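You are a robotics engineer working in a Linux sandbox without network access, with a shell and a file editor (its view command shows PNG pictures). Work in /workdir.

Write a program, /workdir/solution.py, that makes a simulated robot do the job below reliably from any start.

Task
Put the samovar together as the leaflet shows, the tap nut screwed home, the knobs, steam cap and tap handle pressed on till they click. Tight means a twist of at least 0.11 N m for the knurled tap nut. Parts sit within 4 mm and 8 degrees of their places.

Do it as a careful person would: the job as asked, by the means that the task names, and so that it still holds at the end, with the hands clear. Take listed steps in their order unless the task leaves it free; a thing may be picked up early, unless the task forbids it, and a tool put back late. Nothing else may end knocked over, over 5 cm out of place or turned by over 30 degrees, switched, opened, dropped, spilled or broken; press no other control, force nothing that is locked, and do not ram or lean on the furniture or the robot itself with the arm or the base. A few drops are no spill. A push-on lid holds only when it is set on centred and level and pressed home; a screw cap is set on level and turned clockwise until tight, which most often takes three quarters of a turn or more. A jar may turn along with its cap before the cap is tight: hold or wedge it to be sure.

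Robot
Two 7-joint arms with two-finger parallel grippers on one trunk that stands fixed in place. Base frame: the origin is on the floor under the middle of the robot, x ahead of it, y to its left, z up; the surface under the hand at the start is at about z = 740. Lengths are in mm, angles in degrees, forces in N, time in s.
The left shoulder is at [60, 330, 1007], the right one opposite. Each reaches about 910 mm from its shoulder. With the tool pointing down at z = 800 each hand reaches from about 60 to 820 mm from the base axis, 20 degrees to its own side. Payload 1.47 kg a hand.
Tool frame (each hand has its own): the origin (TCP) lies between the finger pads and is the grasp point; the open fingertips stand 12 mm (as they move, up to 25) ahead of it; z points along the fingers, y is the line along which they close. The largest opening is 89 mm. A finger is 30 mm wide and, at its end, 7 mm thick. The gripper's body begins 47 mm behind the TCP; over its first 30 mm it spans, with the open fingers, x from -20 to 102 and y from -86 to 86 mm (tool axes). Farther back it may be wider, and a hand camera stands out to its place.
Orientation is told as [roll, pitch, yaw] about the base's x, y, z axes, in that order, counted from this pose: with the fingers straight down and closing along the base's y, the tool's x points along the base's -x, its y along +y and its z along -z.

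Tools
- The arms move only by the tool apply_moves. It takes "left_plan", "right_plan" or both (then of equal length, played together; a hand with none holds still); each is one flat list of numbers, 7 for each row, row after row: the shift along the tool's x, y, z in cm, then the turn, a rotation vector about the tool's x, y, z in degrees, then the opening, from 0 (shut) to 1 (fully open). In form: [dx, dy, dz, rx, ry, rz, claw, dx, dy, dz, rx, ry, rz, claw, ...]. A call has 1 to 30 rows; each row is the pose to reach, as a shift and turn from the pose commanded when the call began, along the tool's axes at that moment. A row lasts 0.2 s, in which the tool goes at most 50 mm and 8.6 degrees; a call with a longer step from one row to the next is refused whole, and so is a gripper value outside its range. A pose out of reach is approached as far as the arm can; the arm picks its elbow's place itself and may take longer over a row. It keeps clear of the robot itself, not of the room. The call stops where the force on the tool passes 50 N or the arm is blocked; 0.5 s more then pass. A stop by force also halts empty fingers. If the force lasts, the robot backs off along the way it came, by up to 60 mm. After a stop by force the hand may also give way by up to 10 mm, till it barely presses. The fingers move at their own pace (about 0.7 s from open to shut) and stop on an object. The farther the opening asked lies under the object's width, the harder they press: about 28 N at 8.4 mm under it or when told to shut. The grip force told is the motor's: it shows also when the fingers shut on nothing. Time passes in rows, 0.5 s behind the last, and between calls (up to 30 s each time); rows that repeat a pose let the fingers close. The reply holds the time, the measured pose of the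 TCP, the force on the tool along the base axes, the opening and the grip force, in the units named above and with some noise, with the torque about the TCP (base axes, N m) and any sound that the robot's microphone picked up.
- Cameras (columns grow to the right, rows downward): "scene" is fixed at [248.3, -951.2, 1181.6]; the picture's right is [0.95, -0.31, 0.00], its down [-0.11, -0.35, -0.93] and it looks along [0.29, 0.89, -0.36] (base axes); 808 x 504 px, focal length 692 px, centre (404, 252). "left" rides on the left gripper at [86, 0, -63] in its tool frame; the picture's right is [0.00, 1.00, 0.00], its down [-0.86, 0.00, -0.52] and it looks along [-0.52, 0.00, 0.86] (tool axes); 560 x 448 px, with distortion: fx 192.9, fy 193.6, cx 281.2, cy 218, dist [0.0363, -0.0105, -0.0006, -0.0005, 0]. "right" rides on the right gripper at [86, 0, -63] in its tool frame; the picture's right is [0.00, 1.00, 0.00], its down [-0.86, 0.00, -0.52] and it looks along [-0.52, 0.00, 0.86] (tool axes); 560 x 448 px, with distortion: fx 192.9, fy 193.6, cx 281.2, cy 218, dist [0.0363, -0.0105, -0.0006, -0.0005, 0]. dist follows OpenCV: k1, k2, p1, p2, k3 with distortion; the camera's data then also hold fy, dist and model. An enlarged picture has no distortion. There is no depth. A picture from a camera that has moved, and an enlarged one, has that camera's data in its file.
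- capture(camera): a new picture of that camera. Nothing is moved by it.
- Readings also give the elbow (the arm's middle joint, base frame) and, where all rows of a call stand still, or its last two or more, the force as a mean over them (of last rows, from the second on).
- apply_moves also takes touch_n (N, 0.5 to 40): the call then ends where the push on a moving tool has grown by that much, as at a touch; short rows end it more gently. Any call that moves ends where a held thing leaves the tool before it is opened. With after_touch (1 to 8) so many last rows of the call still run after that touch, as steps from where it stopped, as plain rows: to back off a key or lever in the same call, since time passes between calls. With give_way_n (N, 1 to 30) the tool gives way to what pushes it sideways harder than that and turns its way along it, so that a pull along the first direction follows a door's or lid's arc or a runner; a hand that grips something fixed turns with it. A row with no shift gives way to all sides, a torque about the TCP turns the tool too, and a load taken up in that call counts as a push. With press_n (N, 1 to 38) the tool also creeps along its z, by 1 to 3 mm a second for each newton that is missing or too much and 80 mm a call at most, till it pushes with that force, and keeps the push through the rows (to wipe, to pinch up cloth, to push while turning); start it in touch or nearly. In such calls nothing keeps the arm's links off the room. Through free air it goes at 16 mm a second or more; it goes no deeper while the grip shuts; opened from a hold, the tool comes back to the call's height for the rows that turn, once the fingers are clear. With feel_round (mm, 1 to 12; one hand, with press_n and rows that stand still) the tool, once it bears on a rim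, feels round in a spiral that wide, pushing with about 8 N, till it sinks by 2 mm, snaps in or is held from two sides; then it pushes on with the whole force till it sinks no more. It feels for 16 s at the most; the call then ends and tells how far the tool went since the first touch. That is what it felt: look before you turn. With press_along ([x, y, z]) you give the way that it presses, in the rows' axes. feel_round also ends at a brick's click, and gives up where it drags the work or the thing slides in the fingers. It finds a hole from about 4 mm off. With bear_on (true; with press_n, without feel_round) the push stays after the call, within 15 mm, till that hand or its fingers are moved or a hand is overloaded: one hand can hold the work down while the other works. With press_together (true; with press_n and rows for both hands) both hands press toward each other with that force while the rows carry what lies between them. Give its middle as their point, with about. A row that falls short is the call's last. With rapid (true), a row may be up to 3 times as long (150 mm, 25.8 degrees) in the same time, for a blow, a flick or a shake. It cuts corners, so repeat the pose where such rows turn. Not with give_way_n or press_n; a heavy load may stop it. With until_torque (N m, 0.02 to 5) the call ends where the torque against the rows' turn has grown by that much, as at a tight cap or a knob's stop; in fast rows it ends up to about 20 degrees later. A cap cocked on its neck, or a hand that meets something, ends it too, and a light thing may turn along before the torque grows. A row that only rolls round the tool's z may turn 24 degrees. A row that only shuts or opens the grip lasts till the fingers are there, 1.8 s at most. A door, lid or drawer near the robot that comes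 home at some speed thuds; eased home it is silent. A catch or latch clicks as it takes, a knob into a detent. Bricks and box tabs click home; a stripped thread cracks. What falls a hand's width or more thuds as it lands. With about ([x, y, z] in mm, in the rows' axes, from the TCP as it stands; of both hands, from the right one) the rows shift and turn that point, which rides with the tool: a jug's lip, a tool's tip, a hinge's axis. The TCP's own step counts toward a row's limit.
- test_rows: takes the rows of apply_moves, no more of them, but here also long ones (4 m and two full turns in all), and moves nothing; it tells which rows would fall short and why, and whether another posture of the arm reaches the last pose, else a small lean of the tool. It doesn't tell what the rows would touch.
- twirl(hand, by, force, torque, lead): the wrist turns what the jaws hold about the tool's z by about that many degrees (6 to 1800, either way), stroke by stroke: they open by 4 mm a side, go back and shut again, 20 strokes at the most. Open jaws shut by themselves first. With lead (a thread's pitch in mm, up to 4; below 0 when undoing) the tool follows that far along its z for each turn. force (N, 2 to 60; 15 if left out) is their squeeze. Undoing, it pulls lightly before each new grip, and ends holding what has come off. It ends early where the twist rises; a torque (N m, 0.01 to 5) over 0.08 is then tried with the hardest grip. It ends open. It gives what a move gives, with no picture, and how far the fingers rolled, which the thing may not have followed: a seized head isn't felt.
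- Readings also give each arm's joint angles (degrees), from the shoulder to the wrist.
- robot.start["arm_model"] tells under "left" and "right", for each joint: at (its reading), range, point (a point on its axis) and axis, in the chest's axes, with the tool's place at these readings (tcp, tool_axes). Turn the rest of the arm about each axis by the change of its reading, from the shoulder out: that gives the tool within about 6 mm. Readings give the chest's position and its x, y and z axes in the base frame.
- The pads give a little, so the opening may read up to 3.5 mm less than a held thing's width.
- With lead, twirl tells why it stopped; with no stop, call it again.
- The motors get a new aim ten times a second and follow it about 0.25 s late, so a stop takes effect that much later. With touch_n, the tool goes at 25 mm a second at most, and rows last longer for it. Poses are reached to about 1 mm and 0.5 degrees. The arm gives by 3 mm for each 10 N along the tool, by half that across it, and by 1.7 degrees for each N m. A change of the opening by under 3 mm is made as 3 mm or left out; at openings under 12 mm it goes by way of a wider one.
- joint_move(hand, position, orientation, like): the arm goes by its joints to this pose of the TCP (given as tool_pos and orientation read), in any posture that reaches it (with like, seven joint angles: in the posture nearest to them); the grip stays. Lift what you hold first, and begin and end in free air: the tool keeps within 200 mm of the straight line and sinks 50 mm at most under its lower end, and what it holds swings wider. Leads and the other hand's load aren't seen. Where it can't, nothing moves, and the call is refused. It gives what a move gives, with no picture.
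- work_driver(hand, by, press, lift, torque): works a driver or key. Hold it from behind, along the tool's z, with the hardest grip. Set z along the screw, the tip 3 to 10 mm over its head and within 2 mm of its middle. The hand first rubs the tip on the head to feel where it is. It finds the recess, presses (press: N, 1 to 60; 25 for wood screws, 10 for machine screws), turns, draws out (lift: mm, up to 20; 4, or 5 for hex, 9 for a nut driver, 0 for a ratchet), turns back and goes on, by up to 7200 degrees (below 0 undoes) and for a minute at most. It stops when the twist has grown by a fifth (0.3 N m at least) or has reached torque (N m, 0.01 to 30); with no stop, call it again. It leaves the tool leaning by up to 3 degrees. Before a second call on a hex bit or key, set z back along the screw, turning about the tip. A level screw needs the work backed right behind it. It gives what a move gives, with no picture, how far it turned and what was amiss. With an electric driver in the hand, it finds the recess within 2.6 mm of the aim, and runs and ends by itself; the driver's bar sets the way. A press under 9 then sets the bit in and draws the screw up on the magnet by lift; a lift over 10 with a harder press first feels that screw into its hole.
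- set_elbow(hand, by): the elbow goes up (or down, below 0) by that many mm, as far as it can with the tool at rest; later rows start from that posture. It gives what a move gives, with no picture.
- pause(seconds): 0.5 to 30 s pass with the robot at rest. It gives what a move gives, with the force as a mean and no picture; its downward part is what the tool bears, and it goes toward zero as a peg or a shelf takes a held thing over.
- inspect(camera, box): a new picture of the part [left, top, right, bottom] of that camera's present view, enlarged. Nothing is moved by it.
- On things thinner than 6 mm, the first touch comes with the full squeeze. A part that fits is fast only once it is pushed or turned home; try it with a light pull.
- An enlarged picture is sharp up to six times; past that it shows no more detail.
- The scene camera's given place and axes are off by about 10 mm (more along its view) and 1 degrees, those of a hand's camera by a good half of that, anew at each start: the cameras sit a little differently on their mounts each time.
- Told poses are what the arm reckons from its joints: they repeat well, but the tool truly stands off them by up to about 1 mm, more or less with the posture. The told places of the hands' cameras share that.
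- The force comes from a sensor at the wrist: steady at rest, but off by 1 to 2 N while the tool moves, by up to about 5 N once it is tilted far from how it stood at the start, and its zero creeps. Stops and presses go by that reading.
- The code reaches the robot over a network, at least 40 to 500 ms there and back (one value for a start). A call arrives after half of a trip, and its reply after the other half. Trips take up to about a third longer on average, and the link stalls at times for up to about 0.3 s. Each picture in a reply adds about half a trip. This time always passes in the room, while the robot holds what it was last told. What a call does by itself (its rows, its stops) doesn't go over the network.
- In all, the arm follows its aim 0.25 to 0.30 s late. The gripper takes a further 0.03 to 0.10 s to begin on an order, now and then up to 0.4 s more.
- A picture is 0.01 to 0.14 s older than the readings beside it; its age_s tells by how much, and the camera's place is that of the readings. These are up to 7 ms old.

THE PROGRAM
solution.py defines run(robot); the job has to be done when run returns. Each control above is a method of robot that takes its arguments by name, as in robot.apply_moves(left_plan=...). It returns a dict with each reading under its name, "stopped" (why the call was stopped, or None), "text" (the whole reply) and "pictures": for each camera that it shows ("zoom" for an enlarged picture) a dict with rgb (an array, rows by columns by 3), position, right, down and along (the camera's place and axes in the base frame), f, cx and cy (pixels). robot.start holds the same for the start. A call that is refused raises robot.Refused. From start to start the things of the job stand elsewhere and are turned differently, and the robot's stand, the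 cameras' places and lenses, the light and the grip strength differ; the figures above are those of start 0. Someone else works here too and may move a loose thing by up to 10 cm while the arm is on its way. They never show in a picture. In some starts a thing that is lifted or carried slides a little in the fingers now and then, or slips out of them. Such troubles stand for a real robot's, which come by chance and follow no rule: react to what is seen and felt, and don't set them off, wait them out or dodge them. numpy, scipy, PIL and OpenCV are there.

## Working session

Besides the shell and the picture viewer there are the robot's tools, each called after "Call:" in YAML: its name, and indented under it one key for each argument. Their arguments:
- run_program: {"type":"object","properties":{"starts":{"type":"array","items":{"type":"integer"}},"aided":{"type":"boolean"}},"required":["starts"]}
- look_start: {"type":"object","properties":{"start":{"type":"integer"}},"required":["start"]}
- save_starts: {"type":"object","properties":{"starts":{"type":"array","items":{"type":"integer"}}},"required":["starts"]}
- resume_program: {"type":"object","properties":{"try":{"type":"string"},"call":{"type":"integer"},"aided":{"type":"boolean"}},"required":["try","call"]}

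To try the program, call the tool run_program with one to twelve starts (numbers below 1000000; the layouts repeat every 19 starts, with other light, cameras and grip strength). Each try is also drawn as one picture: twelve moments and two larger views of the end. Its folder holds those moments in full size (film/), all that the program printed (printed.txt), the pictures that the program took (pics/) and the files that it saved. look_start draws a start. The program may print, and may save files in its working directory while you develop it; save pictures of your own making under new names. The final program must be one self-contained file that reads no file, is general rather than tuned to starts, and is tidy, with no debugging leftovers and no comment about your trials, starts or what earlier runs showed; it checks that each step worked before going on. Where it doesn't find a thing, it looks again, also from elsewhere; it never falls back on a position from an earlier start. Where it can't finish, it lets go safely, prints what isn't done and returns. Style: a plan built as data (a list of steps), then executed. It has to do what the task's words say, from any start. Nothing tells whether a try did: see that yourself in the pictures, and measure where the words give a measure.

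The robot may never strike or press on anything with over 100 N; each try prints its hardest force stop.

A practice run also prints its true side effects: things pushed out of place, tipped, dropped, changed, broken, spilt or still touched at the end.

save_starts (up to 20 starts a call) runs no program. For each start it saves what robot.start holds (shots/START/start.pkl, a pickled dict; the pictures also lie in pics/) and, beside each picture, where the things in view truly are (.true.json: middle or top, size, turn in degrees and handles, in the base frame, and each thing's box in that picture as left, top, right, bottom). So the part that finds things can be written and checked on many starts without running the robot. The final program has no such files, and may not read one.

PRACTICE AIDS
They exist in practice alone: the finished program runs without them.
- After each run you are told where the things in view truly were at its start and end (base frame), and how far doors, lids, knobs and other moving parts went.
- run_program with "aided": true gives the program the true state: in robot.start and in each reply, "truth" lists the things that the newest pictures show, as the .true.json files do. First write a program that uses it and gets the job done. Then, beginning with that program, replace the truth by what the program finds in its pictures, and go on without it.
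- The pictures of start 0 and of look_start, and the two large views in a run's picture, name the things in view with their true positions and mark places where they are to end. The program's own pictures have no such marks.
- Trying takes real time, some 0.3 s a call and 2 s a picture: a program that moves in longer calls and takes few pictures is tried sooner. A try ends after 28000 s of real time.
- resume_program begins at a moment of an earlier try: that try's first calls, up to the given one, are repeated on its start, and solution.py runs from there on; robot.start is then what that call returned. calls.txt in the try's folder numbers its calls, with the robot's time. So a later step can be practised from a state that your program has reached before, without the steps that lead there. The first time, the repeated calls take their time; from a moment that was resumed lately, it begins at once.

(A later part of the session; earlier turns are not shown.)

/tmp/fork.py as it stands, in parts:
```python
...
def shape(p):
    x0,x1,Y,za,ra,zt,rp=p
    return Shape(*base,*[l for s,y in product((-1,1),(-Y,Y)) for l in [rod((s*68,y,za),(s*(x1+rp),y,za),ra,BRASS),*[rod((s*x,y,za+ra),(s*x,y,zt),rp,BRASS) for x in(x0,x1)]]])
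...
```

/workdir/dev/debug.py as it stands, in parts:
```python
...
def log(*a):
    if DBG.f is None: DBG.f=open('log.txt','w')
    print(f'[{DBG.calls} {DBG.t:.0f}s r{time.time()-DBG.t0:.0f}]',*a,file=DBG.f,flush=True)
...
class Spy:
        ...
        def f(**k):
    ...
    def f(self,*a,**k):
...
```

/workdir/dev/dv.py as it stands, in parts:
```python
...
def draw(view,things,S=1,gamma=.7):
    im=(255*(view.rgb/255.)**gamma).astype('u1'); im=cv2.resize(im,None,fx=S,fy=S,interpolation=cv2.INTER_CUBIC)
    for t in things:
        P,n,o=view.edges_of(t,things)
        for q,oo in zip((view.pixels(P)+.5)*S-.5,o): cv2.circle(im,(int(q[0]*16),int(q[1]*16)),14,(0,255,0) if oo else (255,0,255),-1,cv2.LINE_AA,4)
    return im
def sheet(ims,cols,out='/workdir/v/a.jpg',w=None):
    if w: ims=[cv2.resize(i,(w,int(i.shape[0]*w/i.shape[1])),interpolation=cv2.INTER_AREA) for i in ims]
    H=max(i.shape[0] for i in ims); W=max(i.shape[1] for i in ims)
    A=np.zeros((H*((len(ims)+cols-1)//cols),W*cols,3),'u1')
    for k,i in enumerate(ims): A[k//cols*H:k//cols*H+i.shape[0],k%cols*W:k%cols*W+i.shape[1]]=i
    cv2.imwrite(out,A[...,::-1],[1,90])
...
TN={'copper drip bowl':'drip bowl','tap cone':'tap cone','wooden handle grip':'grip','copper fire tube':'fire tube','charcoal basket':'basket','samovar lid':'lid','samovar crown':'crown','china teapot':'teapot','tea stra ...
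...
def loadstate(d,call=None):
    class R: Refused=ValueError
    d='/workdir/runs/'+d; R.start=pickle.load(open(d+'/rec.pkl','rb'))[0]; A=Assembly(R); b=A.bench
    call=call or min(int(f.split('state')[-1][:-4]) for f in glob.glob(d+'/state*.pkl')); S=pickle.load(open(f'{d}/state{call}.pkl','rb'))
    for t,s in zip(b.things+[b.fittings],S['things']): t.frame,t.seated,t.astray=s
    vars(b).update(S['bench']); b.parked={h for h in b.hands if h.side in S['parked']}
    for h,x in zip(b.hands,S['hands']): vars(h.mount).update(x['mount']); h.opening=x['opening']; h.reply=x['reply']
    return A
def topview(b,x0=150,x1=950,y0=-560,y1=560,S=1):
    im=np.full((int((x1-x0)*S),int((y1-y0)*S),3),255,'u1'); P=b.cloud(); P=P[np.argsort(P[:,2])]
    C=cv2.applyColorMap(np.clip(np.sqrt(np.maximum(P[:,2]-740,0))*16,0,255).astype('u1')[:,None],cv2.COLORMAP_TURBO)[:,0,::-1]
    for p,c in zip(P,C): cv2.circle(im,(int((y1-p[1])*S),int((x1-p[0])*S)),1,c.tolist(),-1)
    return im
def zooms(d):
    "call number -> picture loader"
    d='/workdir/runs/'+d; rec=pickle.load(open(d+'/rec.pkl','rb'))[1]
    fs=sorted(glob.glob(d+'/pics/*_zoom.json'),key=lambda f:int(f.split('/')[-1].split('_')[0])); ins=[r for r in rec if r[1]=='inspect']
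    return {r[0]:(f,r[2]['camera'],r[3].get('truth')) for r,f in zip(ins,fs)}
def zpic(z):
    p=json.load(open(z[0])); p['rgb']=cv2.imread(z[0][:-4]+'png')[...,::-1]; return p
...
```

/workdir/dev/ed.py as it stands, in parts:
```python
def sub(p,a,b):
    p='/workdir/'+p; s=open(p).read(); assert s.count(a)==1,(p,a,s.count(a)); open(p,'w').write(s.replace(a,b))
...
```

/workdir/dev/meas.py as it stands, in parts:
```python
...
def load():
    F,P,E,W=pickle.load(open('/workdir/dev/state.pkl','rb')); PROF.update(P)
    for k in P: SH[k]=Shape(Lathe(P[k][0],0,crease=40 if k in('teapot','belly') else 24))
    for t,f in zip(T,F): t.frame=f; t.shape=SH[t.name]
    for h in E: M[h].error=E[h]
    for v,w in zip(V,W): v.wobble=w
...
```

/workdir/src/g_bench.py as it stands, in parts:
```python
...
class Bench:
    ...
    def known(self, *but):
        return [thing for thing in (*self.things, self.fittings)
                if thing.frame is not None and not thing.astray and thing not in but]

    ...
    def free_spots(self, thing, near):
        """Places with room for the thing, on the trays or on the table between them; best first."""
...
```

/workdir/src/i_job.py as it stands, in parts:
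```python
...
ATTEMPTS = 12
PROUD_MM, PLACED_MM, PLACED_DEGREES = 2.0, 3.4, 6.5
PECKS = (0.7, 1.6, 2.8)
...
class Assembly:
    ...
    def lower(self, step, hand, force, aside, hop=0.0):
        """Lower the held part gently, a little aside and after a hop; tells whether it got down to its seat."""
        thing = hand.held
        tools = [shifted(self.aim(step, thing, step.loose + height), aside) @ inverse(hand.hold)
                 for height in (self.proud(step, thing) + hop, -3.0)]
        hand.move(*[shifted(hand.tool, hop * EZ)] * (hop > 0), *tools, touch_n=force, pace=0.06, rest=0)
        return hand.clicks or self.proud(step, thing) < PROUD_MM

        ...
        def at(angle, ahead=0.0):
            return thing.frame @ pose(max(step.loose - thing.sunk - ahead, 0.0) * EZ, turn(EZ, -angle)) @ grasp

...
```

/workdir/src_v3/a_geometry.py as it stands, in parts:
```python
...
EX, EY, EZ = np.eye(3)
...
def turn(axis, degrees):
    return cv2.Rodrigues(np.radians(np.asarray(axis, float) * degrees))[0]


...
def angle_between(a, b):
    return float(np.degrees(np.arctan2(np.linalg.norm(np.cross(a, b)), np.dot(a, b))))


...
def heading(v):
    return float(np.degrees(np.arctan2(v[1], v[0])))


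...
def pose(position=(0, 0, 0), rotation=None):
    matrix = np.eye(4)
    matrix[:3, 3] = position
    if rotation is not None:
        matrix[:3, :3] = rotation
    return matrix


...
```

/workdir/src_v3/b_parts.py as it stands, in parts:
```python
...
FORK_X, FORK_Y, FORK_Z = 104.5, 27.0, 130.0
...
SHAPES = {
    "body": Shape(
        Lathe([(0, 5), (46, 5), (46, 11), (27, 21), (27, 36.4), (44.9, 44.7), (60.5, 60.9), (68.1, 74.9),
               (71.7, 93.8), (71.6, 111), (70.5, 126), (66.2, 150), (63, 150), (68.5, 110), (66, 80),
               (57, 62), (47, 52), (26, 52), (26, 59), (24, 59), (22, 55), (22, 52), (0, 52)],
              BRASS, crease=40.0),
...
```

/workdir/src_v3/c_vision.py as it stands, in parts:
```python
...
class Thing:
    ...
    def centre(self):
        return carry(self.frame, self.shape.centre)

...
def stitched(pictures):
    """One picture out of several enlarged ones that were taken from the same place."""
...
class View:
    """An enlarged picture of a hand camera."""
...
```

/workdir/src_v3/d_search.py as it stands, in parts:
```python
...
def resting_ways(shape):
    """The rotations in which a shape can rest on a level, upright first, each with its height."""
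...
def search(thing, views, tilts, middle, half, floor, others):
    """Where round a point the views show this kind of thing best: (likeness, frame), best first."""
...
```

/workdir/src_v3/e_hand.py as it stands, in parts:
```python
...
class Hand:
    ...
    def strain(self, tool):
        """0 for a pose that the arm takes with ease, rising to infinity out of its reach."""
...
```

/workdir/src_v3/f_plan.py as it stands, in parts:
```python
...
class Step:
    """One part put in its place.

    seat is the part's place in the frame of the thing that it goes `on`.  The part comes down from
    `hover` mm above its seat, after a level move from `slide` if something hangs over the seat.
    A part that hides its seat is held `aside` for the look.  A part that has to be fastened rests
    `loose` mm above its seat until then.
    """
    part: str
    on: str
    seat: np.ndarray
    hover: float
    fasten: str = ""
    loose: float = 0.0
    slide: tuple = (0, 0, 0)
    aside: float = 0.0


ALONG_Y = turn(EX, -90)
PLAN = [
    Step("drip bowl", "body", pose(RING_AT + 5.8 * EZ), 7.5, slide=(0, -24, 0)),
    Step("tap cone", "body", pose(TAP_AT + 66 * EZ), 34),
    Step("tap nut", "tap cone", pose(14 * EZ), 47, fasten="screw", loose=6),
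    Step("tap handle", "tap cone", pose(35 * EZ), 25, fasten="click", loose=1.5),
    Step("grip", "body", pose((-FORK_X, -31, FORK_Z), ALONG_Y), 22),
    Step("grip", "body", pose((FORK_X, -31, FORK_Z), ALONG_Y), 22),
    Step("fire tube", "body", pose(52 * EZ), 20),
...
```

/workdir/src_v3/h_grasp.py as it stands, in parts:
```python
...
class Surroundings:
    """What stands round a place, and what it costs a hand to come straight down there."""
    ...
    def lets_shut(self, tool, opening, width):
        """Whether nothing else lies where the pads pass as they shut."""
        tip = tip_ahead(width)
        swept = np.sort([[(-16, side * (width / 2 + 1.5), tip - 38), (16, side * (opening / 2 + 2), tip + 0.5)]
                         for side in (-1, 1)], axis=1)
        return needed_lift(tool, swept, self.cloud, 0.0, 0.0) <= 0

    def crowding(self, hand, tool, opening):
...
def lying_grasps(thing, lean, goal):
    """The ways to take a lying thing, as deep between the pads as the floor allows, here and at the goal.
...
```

View /workdir/v/a.jpg

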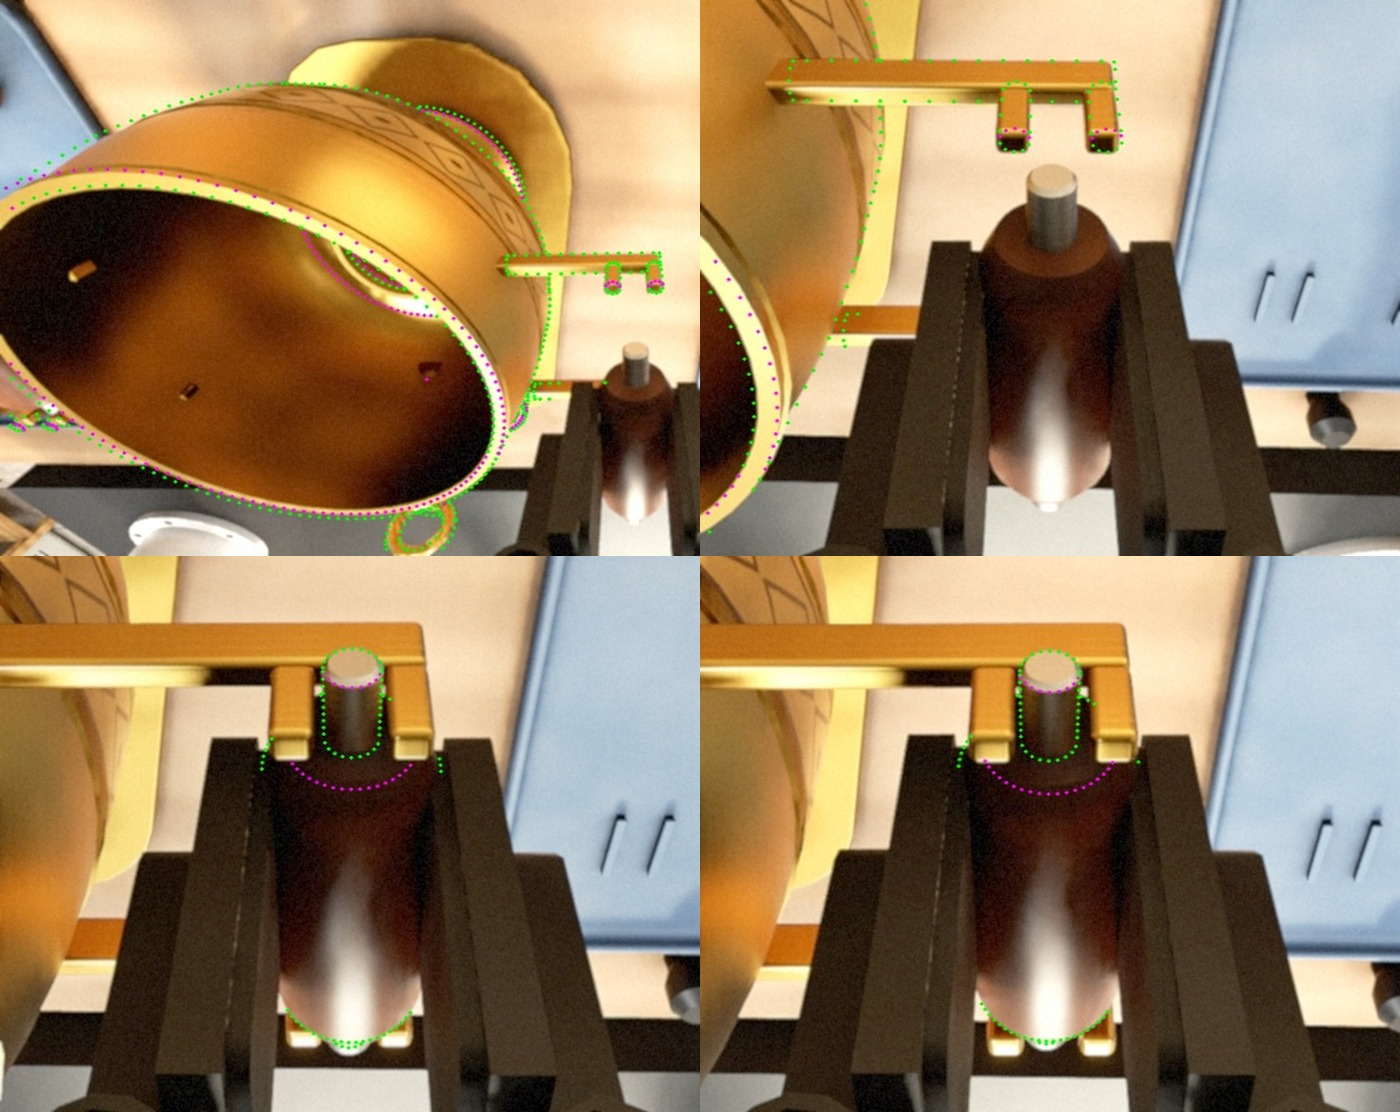

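```bash
cd /workdir && python3 - <<'E'
exec(open('dev/ed.py').read())
sub('src/f_plan.py','''    `loose` mm above its seat until then.
''','''    `loose` mm above its seat until then.  It has gone in once it is less than `slack` mm above its rest.
''')
sub('src/f_plan.py','''    aside: float = 0.0
''','''    aside: float = 0.0
    slack: float = 3.0
''')
sub('src/f_plan.py','slide=(0, -24, 0))','slide=(0, -24, 0), slack=2)')
sub('src/f_plan.py','fasten="screw", loose=6)','fasten="screw", loose=6, slack=2)')
sub('src/f_plan.py','pose((-FORK_X, -31, FORK_Z), ALONG_Y), 22)','pose((-FORK_X, -31, FORK_Z), ALONG_Y), 22, slack=5)')
sub('src/f_plan.py','pose((FORK_X, -31, FORK_Z), ALONG_Y), 22)','pose((FORK_X, -31, FORK_Z), ALONG_Y), 22, slack=5)')
sub('src/i_job.py','PROUD_MM, PLACED_MM, PLACED_DEGREES = 2.0, 3.4, 6.5','PLACED_MM, PLACED_DEGREES = 3.4, 6.5')
sub('src/i_job.py','< PROUD_MM','< step.slack')
E
cat > dev/g.sh <<'E'
g(){ awk -v a=$2 -v b=$3 '{n=substr($1,2)+0} n>=a&&n<=b' runs/$1/log.txt | grep -E "${4:-plan|!!|see |search|==}" | sed -E 's/ [0-9]+s r[0-9]+//; s/array//; s/moved \[[^]]*\]//; s/ +/ /g; s/see //' | cut -c1-160; }
E
source dev/g.sh; grep "== state" runs/018_start72/log.txt | tail -3; g 018_start72 480 900 "plan|!!|(pick|study|search) knob" | head -50; sed -n '46,72p' src/b_parts.py
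```

```text
[440 984s r2502] == state steam cap
[466 1028s r2590] == state knob
[1142 2695s r6044] == state end
[504] search knob [0.51 0.39 0.23 0.19] [ 438.89 -253.81 743.11] lean 0 (([-1.12, 6.2 , 0.11]), 77, -22.0)
[511] study knob 0.64 at [ 440.36 -257.41 741.15] lean 3.0 err (([ 0.21, 3.14, -1.87]), 77, -22.0)
[511] plan knob right cost 1.7 tilt -3>0 open 40 to [462.56 51.58 897. ]
[515] pick knob 0.57 at [ 436.21 -255.27 744.38] lean 3.2 err (([-3.94, 5.32, 1.37]), 77, -22.0)
[519] !! trouble in place the fingers missed the knob
[546] search knob [0.6 0.25 0.22 0.19] [ 440.5 -253.81 741.2 ] lean 0 (([ 0.51, 3.19, -1.8 ]), 90, -4.0)
[554] study knob 0.59 at [ 440.27 -255.92 740.3 ] lean 8.9 err (([ 0.47, 2.77, -2.84]), 90, -4.0)
[554] plan knob right cost 4.9 tilt -9>0 open 34 to [462.41 51.59 897. ]
[558] pick knob 0.56 at [ 440.26 -255.97 740.3 ] lean 9.1 err (([ 0.48, 2.76, -2.84]), 90, -4.0)
[561] pick knob 0.32 at [ 440.24 -256.64 740.29] lean 9.1 err (([ 0.46, 2.08, -2.85]), 90, -9.0)
[600] !! trouble in place the knob does not go into its place
[616] study knob 0.55 at [373.82 124.75 738.64] lean 5.8 err (([ 1.57, 1.84, -0.41]), 77, -65.0)
[627] plan knob right cost 1.4 tilt -6>-0 open 40 to [463.89 52.93 897. ]
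[630] pick knob 0.52 at [371.39 129.09 740.72] lean 5.9 err (([-0.83, 6.2 , 1.66]), 77, -65.0)
[634] !! trouble in place the fingers missed the knob
[662] search knob [0.58 0.31 0.24 0.18] [375.38 126.54 738.12] lean 0 (([ 1.36, 0.53, -0.88]), 90, -49.0)
[669] study knob 0.53 at [376.9 129.06 733.98] lean 8.5 err (([ 2.25, 1.57, -5.14]), 90, -49.0)
[669] plan knob left cost 5.8 tilt -5>-10 open 40 to [463.78 53.18 897. ]
[673] pick knob 0.55 at [377.33 126.71 733.98] lean 8.5 err (([ 2.67, -0.78, -5.14]), 90, -49.0)
[677] !! trouble in place the fingers missed the knob
[705] search knob [0.59 0.31 0.23 0.22] [376.76 126.53 738.03] lean 0 (([ 1.75, 0.52, -0.97]), 90, -49.0)
[714] study knob 0.41 at [377.44 127.99 737.59] lean 6.5 err (([ 2.07, 0.8 , -1.48]), 90, -49.0)
[714] search knob [0.61 0.59 0.39 0.35] [367.36 118.58 747.01] lean 76 (([ 0.49, -0.51, -0.31]), 90, -49.0)
[721] study knob 0.75 at [366.92 118.12 749.83] lean 91.0 err (([ 0.21, -0.66, -0.36]), 90, -49.0)
[729] study knob 0.7 at [366.93 117.88 750.65] lean 91.0 err (([ 0.18, -0.85, 0.46]), 90, -49.0)
[729] plan crown left cost 1.5 tilt 0>0 open 89 to [354.59 352.71 744. ]
[750] !! trouble in place no hand can take the knob to its place
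[782] search knob [0.56 0.23 0.19 0.18] [376.66 126.8 737.95] lean 0 (([ 1.64, 0.79, -1.05]), 90, -49.0)
[791] study knob 0.39 at [374.95 127.41 737.4 ] lean 12.6 err (([ 2.35, 1.57, -1.87]), 90, -49.0)
[791] search knob [0.61 0.56 0.33 0.33] [367.47 118.88 746.83] lean 76 (([ 0.59, -0.19, -0.52]), 90, -49.0)
[798] study knob 0.69 at [367.33 118.25 751.05] lean 90.1 err (([ 0.57, -0.47, 1.03]), 90, -49.0)
[807] study knob 0.71 at [367.1 118.34 751.05] lean 90.6 err (([ 0.4 , -0.44, 0.94]), 90, -49.0)
[807] !! trouble in place no hand can take the knob to its place
[834] search knob [0.6 0.2 0.18 0.15] [376.59 126.75 738.04] lean 0 (([ 1.59, 0.73, -0.96]), 90, -49.0)
[842] study knob 0.48 at [377.91 128.97 736.03] lean 8.7 err (([ 2.3 , 1.41, -3.09]), 90, -49.0)
[842] search knob [0.6 0.59 0.25 0.24] [376.59 126.75 738.04] lean 0 (([ 1.59, 0.73, -0.96]), 90, -49.0)
[850] study knob 0.42 at [377.55 130.14 735.97] lean 12.2 err (([ 2.31, 1.83, -3.28]), 90, -49.0)
[866] search knob [0.23 0.23 0.22 0.18] [ 324.62 -182.22 743.87] lean 0 (([18.63, 93.78, -0.13]), 0, 162.0)
[866] search knob [0.35 0.34 0.34 0.33] [ 532.89 -272.74 750.52] lean 74 (([237.44, 3.17, -1.4 ]), 0, 162.0)
[881] search knob [0.54 0.53 0.28 0.27] [376.86 122.37 739.32] lean 0 (([ 1.85, -3.64, 0.32]), 90, -49.0)
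[890] study knob 0.44 at [376.28 127.98 738.4 ] lean 6.0 err (([ 1.69, 0.9 , -0.66]), 90, -49.0)
[890] search knob [0.56 0.54 0.39 0.37] [376.17 135.61 746.3 ] lean 75 (([ 2.64, -0.89, -0.76]), 90, -49.0)
[897] study knob 0.35 at [373.32 137.75 744.93] lean 72.3 err (([ 2.19, 2.01, -1.72]), 90, -49.0)
    "fire tube": Shape(Lathe([(18.5, 0), (21, 0), (21, 140), (18.5, 140)], COPPER)),
    "basket": Shape(Lathe([(0, 0), (17.5, 0), (17.5, 35), (15.5, 35), (15.5, 3), (3, 3), (3, 62), (6.4, 64),
                           (6.4, 74), (4.4, 76), (0, 76)], BLACK)),
    "lid": Shape(Lathe([(22, 0), (62, 0), (62, 5), (68, 5), (68, 8.7), (26, 16), (26, 30), (22, 30)], BRASS),
                 stud((-PIN_X, 0, 0), 7, 2.8, 22), stud((PIN_X, 0, 0), 7, 2.8, 22),
                 stud((0, VENT_Y, 0), 8.5, 5.2, 20)),
    "steam cap": Shape(Lathe([(0, 9), (5.4, 9), (5.4, 0), (8.5, 0), (8.5, 10), (5, 14), (0, 14)], COPPER)),
    "knob": Shape(Lathe([(0, 11), (3, 11), (3, 0), (7, 0), (7, 5.5), (10, 11), (10, 18), (6, 22), (0, 22)], BLACK)),
    "crown": Shape(Lathe([(22, 0), (25, 0), (25, 17.5), (36, 28), (36, 39.5), (38, 42), (35.5, 42), (33, 32),
                          (22, 32), (22, 17), (17, 14), (17, 10), (22, 10)], BRASS)),
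    "teapot": Shape(
        Lathe([(0, 0), (30, 0), (30, 6), (40, 15.8), (43.7, 28), (42.2, 39.4), (35.4, 51.9), (27, 59),
               (27, 70), (23.5, 70), (23.5, 58), (40, 28), (0, 4)], PALE, crease=50.0),
        *chain([(40, 0, 21), (56, 0, 32), (62, 0, 50), (70, 0, 61)], 5.0, PALE),
        *chain([(-34, 0, 51), (-57, 0, 53), (-68, 0, 40), (-62, 0, 23), (-38, 0, 14)], 4.3, PALE)),
    "strainer": Shape(Lathe([(0, 0), (19.2, 0), (22.5, 36), (26.5, 36), (26.5, 45), (22, 45), (20.4, 44), (18, 3),
                             (0, 3)], PALE, crease=40.0)),
    "teapot lid": Shape(Lathe([(0, 0), (19.3, 0), (19.3, 6), (26, 6), (26, 8.7), (5, 15.2), (8.3, 22),
                               (8.2, 26.3), (4.5, 30), (0, 30)], PALE, crease=60.0)),
}

# The tray of the small parts has a round nest and two pairs of rails.
FITTINGS_AT = (-95.0, -25.0, TRAY_FLOOR)
FITTINGS = Shape(Lathe([(7, 0), (12, 0), (12, 8), (7, 8)], PALE),
                 *[rod((-14, y, 2), (14, y, 2), 1.6, PALE) for y in (57.5, 72.5, 112.5, 127.5)])
```

```bash
cd /workdir; sed -n '125,186p' src/d_search.py; python3 - <<'E'
exec(open('dev/dv.py').read())
for n,s in SHAPES.items():
    if n!='body': print(n,[round(angle_between(r[:,2],EZ)) for r in resting_ways(s)])
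E
grep -h "slipped" runs/01[5-8]*/log.txt | awk '{print $9,$10}' | sort | uniq -c
```

```text
def resting_ways(shape):
    """The rotations in which a shape can rest on a level, upright first, each with its height."""
    side = np.c_[shape.cloud[:, 1], shape.cloud[:, 2]]
    hull = cv2.approxPolyDP(cv2.convexHull(side.astype(np.float32)), 0.3, True)[:, 0].astype(float)
    weight = shape.skin.mean(0)[1:]
    ways = []
    for a, b in zip(hull, np.roll(hull, -1, axis=0)):
        down = unit(a + (b - a) * np.dot(weight - a, b - a) / np.dot(b - a, b - a) - weight)
        if 0 < np.dot(weight - a, b - a) < np.dot(b - a, b - a) and down[0] < 0.02 and np.linalg.norm(b - a) > 7:
            ways.append(np.degrees(np.arctan2(abs(down[0]), -down[1])))
    return [turn(EX, tilt) for tilt in sorted(set(np.round(ways)))]


def search(thing, views, tilts, middle, half, floor, others):
    """Where round a point the views show this kind of thing best: (likeness, frame), best first."""
    shape, step, cell = thing.shape, np.clip(thing.shape.radius / 8, 2.0, 5.0), 80.0
    round_shape = Shape(shape.lathes[0])
    guesses = []
    for tilt, corner in product(tilts, grid(half, cell) + [*middle[:2], 0]):
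        standing = abs(tilt[2, 2]) > 0.99
        centres = corner + grid(cell / 2, step)
        centres[:, 2] = floor(centres) - ((shape.cloud - shape.centre) @ tilt[2]).min()
        votes, shown = np.zeros((2, len(centres)))
        for view in views:
            if view.sees(centres[len(centres) // 2][None], ())[0]:
                held = view.holds(view.pixels(centres))
                shown += held
                votes += held & (view.colour_distance(centres, shape.colours[0])
                                 < min(0.7 * shape.radius, 25 if standing else 8) * view.scale(centres[0]))
        centres = centres[(votes > 0.6 * shown) & (shown >= min(2, len(views)))]
        for other in others:
            centres = centres[~inside(other, centres)]
        for yaw in (0,) if standing else range(0, 360, 15):
            if len(centres):
                frame = pose(centres.mean(0), turn(EZ, yaw) @ tilt) @ pose(-shape.centre)
                shifts = centres - centres.mean(0)
                support, most = shift_scores(Thing("", round_shape if standing else shape, frame), views, shifts, step)
                guesses.append((support.max() / most, thing.at(shifted(frame, shifts[support.argmax()]))))
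    found, visited = [], []
    for _, guess in sorted(guesses, key=lambda item: -item[0]):
        if len(visited) < 6 and sum(np.linalg.norm(guess.centre - seen) < 15 for seen in visited) < 2:
            visited.append(guess.centre)
            if abs(guess.frame[2, 2]) < 0.99:
                score = settle(guess, views, LYING, others, half=step * 0.7, turns=yaws(8, 4))
            else:
                guess.shape = round_shape
                score = settle(guess, views, ON_A_LEVEL, others, half=step * 0.7)
                if len(shape.lathes) > 1:
                    guess.shape = shape
                    score = settle(guess, views, ON_A_LEVEL, others, half=1.4,
                                   turns=yaws(180 * (len(visited) < 3), 200 / shape.radius))
            found.append((score, guess.frame))
    return sorted(found, key=lambda item: -item[0])


def inside(thing, points):
    """Whether the points lie in the cylinder round the thing's main lathe."""
    own, profile = local(thing.frame, points), thing.shape.lathes[0].start
    return ((np.hypot(own[:, 0], own[:, 1]) < profile[:, 0].max() + 2)
            & (own[:, 2] > -3) & (own[:, 2] < thing.shape.height + 5) & (thing.name != "body"))


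drip bowl [0, 65, 180]
tap cone [0, 90, 180]
tap nut [0, 90, 180]
tap handle [0, 103]
grip [90]
fire tube [0, 90, 180]
basket [0, 90, 180]
lid [0, 180]
steam cap [0, 90, 180]
knob [0, 75, 180]
crown [0, 69, 180]
teapot [0, 58, 73, 97, 116, 180]
strainer [0, 79, 180]
teapot lid [0, 135, 180]
      2 basket slipped
      1 crown slipped
      1 drip bowl
      2 grip slipped
      1 knob slipped
      1 lid slipped
      1 steam cap
      2 strainer slipped
      1 tap cone
```

```bash
cd /workdir && export OMP_NUM_THREADS=1 && cat > dev/slips.py <<'E'
exec(open('/workdir/dev/dv.py').read())
import re
for d in sorted(sum([glob.glob(f'/workdir/runs/{a}_*') for a in sys.argv[1:]],[])):
    ev=[(int(m[1]),m[2]) for m in re.finditer(r'\[(\d+) .*!! trouble in \w+ the (.*) slipped',open(d+'/log.txt').read())]
    if not ev: continue
    rec=pickle.load(open(d+'/rec.pkl','rb'))[1]
    for c,n in ev:
        r=rec[c-1]; h='left' if 'left_plan' in r[2] else 'right'
        def tr(k): return [(np.round(t['centre']).tolist(),t['tilt']) for t in rec[k][3].get('truth',[]) if TN.get(t['name'],t['name'][7:])==n]
        after=next((tr(k) for k in range(c+22,min(c+60,len(rec))) if tr(k)),None)
        print(d[-11:],c,n,'tool',r[3][h+'_tool_pos'],[l for l in r[3]['text'].split('\n') if l.startswith('heard')],after)
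E
python3 dev/slips.py 015 016 017 018
```

```text
015_start47 347 steam cap tool [529.6, 122.6, 916.4] [] None
015_start52 674 strainer tool [671.4, -76.2, 1023.0] ['heard: thud'] [([539.0, -117.0, 768.0], 167)]
015_start52 778 strainer tool [599.9, -70.8, 805.4] [] None
015_start55 280 lid tool [471.5, 69.1, 994.9] ['heard: thud'] [([373.0, 47.0, 755.0], 180)]
016_start53 335 basket tool [506.0, -183.2, 850.5] [] [([506.0, -183.0, 782.0], 0)]
016_start56 484 crown tool [378.0, 120.7, 897.1] [] [([353.0, 165.0, 765.0], 0)]
017_start50 292 basket tool [604.5, -236.1, 850.7] [] [([607.0, -235.0, 782.0], 0)]
017_start58 89 tap cone tool [320.1, -19.4, 890.3] [] [([322.0, -116.0, 747.0], 90)]
017_start65 65 drip bowl tool [637.2, 2.7, 877.7] [] [([635.0, -35.0, 760.0], 9)]
018_start72 311 grip tool [461.9, -107.4, 928.9] ['heard: thud'] [([462.0, 104.0, 870.0], 11), ([480.0, -202.0, 753.0], 30)]
018_start72 475 knob tool [414.8, -87.1, 938.3] ['heard: thud'] [([440.0, -260.0, 754.0], 77), ([306.0, -276.0, 755.0], 0)]
018_start75 732 grip tool [433.9, -257.9, 831.4] [] [([468.0, 74.0, 870.0], 11), ([460.0, -260.0, 753.0], 36)]
```

```bash
cd /workdir && export OMP_NUM_THREADS=1 && cat > t.py <<'E'
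exec(open('dev/dv.py').read())
A=loadstate('018_start72',1142); b=A.bench
k=[t for t in b.things if t.name=='knob']; print([(t.centre,t.lean,t.astray) for t in k])
t=min(k,key=lambda t:abs(t.centre[1]-120)); t.astray=False
t.frame=pose((375,126,750),turn(EZ,-49+180)@turn(EX,90))@pose(-t.shape.centre)
print(t.frame[:3,2])
t.frame = t.frame @ pose(rotation=turn(EZ, heading(t.frame[2, :3]) - 90))
here=Surroundings(b,t,t.centre)
for lean in (0,10,18,25,32):
  for c,g,w in lying_grasps(t,lean,t.frame):
    tool=t.frame@g
    print(lean,c,[(round(h.strain(tool),1),here.crowding(h,tool,40),here.crowding(h,tool,25)) for h in b.hands],here.lets_shut(tool,30,20))
print(len(b.free_spots(t,t.centre)))
sheet([topview(b)],1,w=800)
E
python3 t.py
```

```text
[(array([375.17, 125.33, 750.15]), 91.24210304152605, True), (array([ 305.96, -274.31,  755.  ]), 2.1584096628252807e-17, False)]
[0.75 0.66 0.  ]
0 0.0 [(0.0, inf, inf), (inf, inf, inf)] True
0 0.0 [(0.0, inf, inf), (0.0, inf, inf)] True
10 0.0 [(0.0, np.float64(2.3333333333333335), np.float64(2.3333333333333335)), (1.5, np.float64(2.3333333333333335), np.float64(2.3333333333333335))] True
10 0.0 [(0.0, inf, inf), (0.0, inf, inf)] True
10 0.0 [(0.0, inf, inf), (inf, inf, inf)] True
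10 0.0 [(0.0, np.float64(2.3333333333333335), np.float64(2.3333333333333335)), (0.0, np.float64(2.3333333333333335), np.float64(2.3333333333333335))] True
18 0.0 [(0.0, np.float64(1.2999999999999998), np.float64(1.2999999999999998)), (1.4, np.float64(1.2999999999999998), np.float64(1.2999999999999998))] True
18 0.0 [(0.0, inf, inf), (0.0, inf, inf)] True
18 0.0 [(0.0, inf, inf), (inf, inf, inf)] True
18 0.0 [(0.0, np.float64(1.2999999999999998), np.float64(1.2999999999999998)), (0.0, np.float64(1.2999999999999998), np.float64(1.2999999999999998))] True
25 0.0 [(0.0, np.float64(1.5333333333333334), np.float64(0.8333333333333335)), (1.3, np.float64(1.5333333333333334), np.float64(0.8333333333333335))] True
25 0.0 [(0.0, inf, inf), (0.0, inf, inf)] True
25 0.0 [(0.0, inf, inf), (inf, inf, inf)] True
25 0.0 [(0.0, np.float64(1.5333333333333334), np.float64(0.8333333333333335)), (0.0, np.float64(1.5333333333333334), np.float64(0.8333333333333335))] True
32 0.0 [(0.0, np.float64(1.7666666666666668), np.float64(1.0666666666666669)), (2.3, np.float64(1.7666666666666668), np.float64(1.0666666666666669))] True
32 0.0 [(0.0, inf, inf), (np.float64(1.0), inf, inf)] True
32 0.0 [(0.0, inf, inf), (inf, inf, inf)] True
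32 0.0 [(0.0, np.float64(1.7666666666666668), np.float64(1.0666666666666669)), (1.2, np.float64(1.7666666666666668), np.float64(1.0666666666666669))] True
17
```

```bash
cd /workdir && export OMP_NUM_THREADS=1
sed -i 's/np.linalg.norm(b - a) > 7:/np.linalg.norm(b - a) > 5.5:/; s/, upright first, each with its height\./, upright first./' src/d_search.py && cat >> dev/dv.py <<'E'
def viewsat(d,call,n,whole=False):
    "bench state before that call, and the last n views up to it"
    cs=sorted(int(f.split('state')[-1][:-4]) for f in glob.glob('/workdir/runs/'+d+'/state*.pkl')); A=loadstate(d,max(c for c in cs if c<=call))
    Z=zooms(d); ks=[k for k in Z if k<=call][-n*(4 if whole else 1):]; h=A.bench.hands[Z[ks[0]][1]=='right']
    P=[stitched([zpic(Z[k]) for k in ks[i:i+4]]) for i in range(0,len(ks),4)] if whole else [zpic(Z[k]) for k in ks]
    return A,[View(p,h.mount,88.8) for p in P],Z[ks[-1]][2]
E
cat > t.py <<'E'
exec(open('dev/dv.py').read())
ims=[]
for c,at in((511,(440,-257)),(554,(440,-256)),(616,(374,125)),(669,(377,129)),(721,(375,126))):
    A,vs,tr=viewsat('018_start72',c,3); b=A.bench; t=[t for t in b.things if t.name=='knob'][0]; t0=time.time()
    q=min((q for q in tr if 'knob' in q['name']),key=lambda q:np.linalg.norm(np.subtract(q['centre'][:2],at))); print(c,q['centre'],q['tilt'],end=': ')
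    best=[]
    for w in resting_ways(t.shape):
        r=search(t,vs,[w],np.array(at),20,b.floor,[o for o in b.known() if o.name!='knob'])
        if r: print('%.2f@%.0f'%(r[0][0],t.at(r[0][1]).lean),end=' '); best.append(r[0])
    print('%.0fs'%(time.time()-t0))
    if c in(511,616): ims+=[draw(v,[t.at(max(best,key=lambda x:x[0])[1])]) for v in vs]
sheet(ims,3,w=450)
E
python3 t.py; grep -n "^LYING\|^ON_A\|^ANY" src/d_search.py
```

```text
511 [440.0, -260.0, 754.0] 77: 0.65@0 0.82@77 0.56@135 0.53@180 2s
554 [440.0, -257.0, 754.0] 90: 0.48@0 0.54@75 0.54@135 0.53@180 2s
616 [372.0, 124.0, 750.0] 77: 0.49@0 0.74@77 0.50@135 0.52@180 2s
669 [374.0, 126.0, 750.0] 90: 0.37@0 0.51@75 0.42@135 0.40@180 2s
721 [375.0, 126.0, 750.0] 90: 0.39@0 0.50@75 0.41@135 0.39@180 2s
4:ON_A_LEVEL = [4.0, 4.0, 0.7, 0.3, 0.3, 8.0]
5:LYING = [4.0, 4.0, 0.4, 1.0, 1.0, 8.0]
6:ANY_WAY = [4.0, 4.0, 3.0, 8.0, 8.0, 8.0]
```

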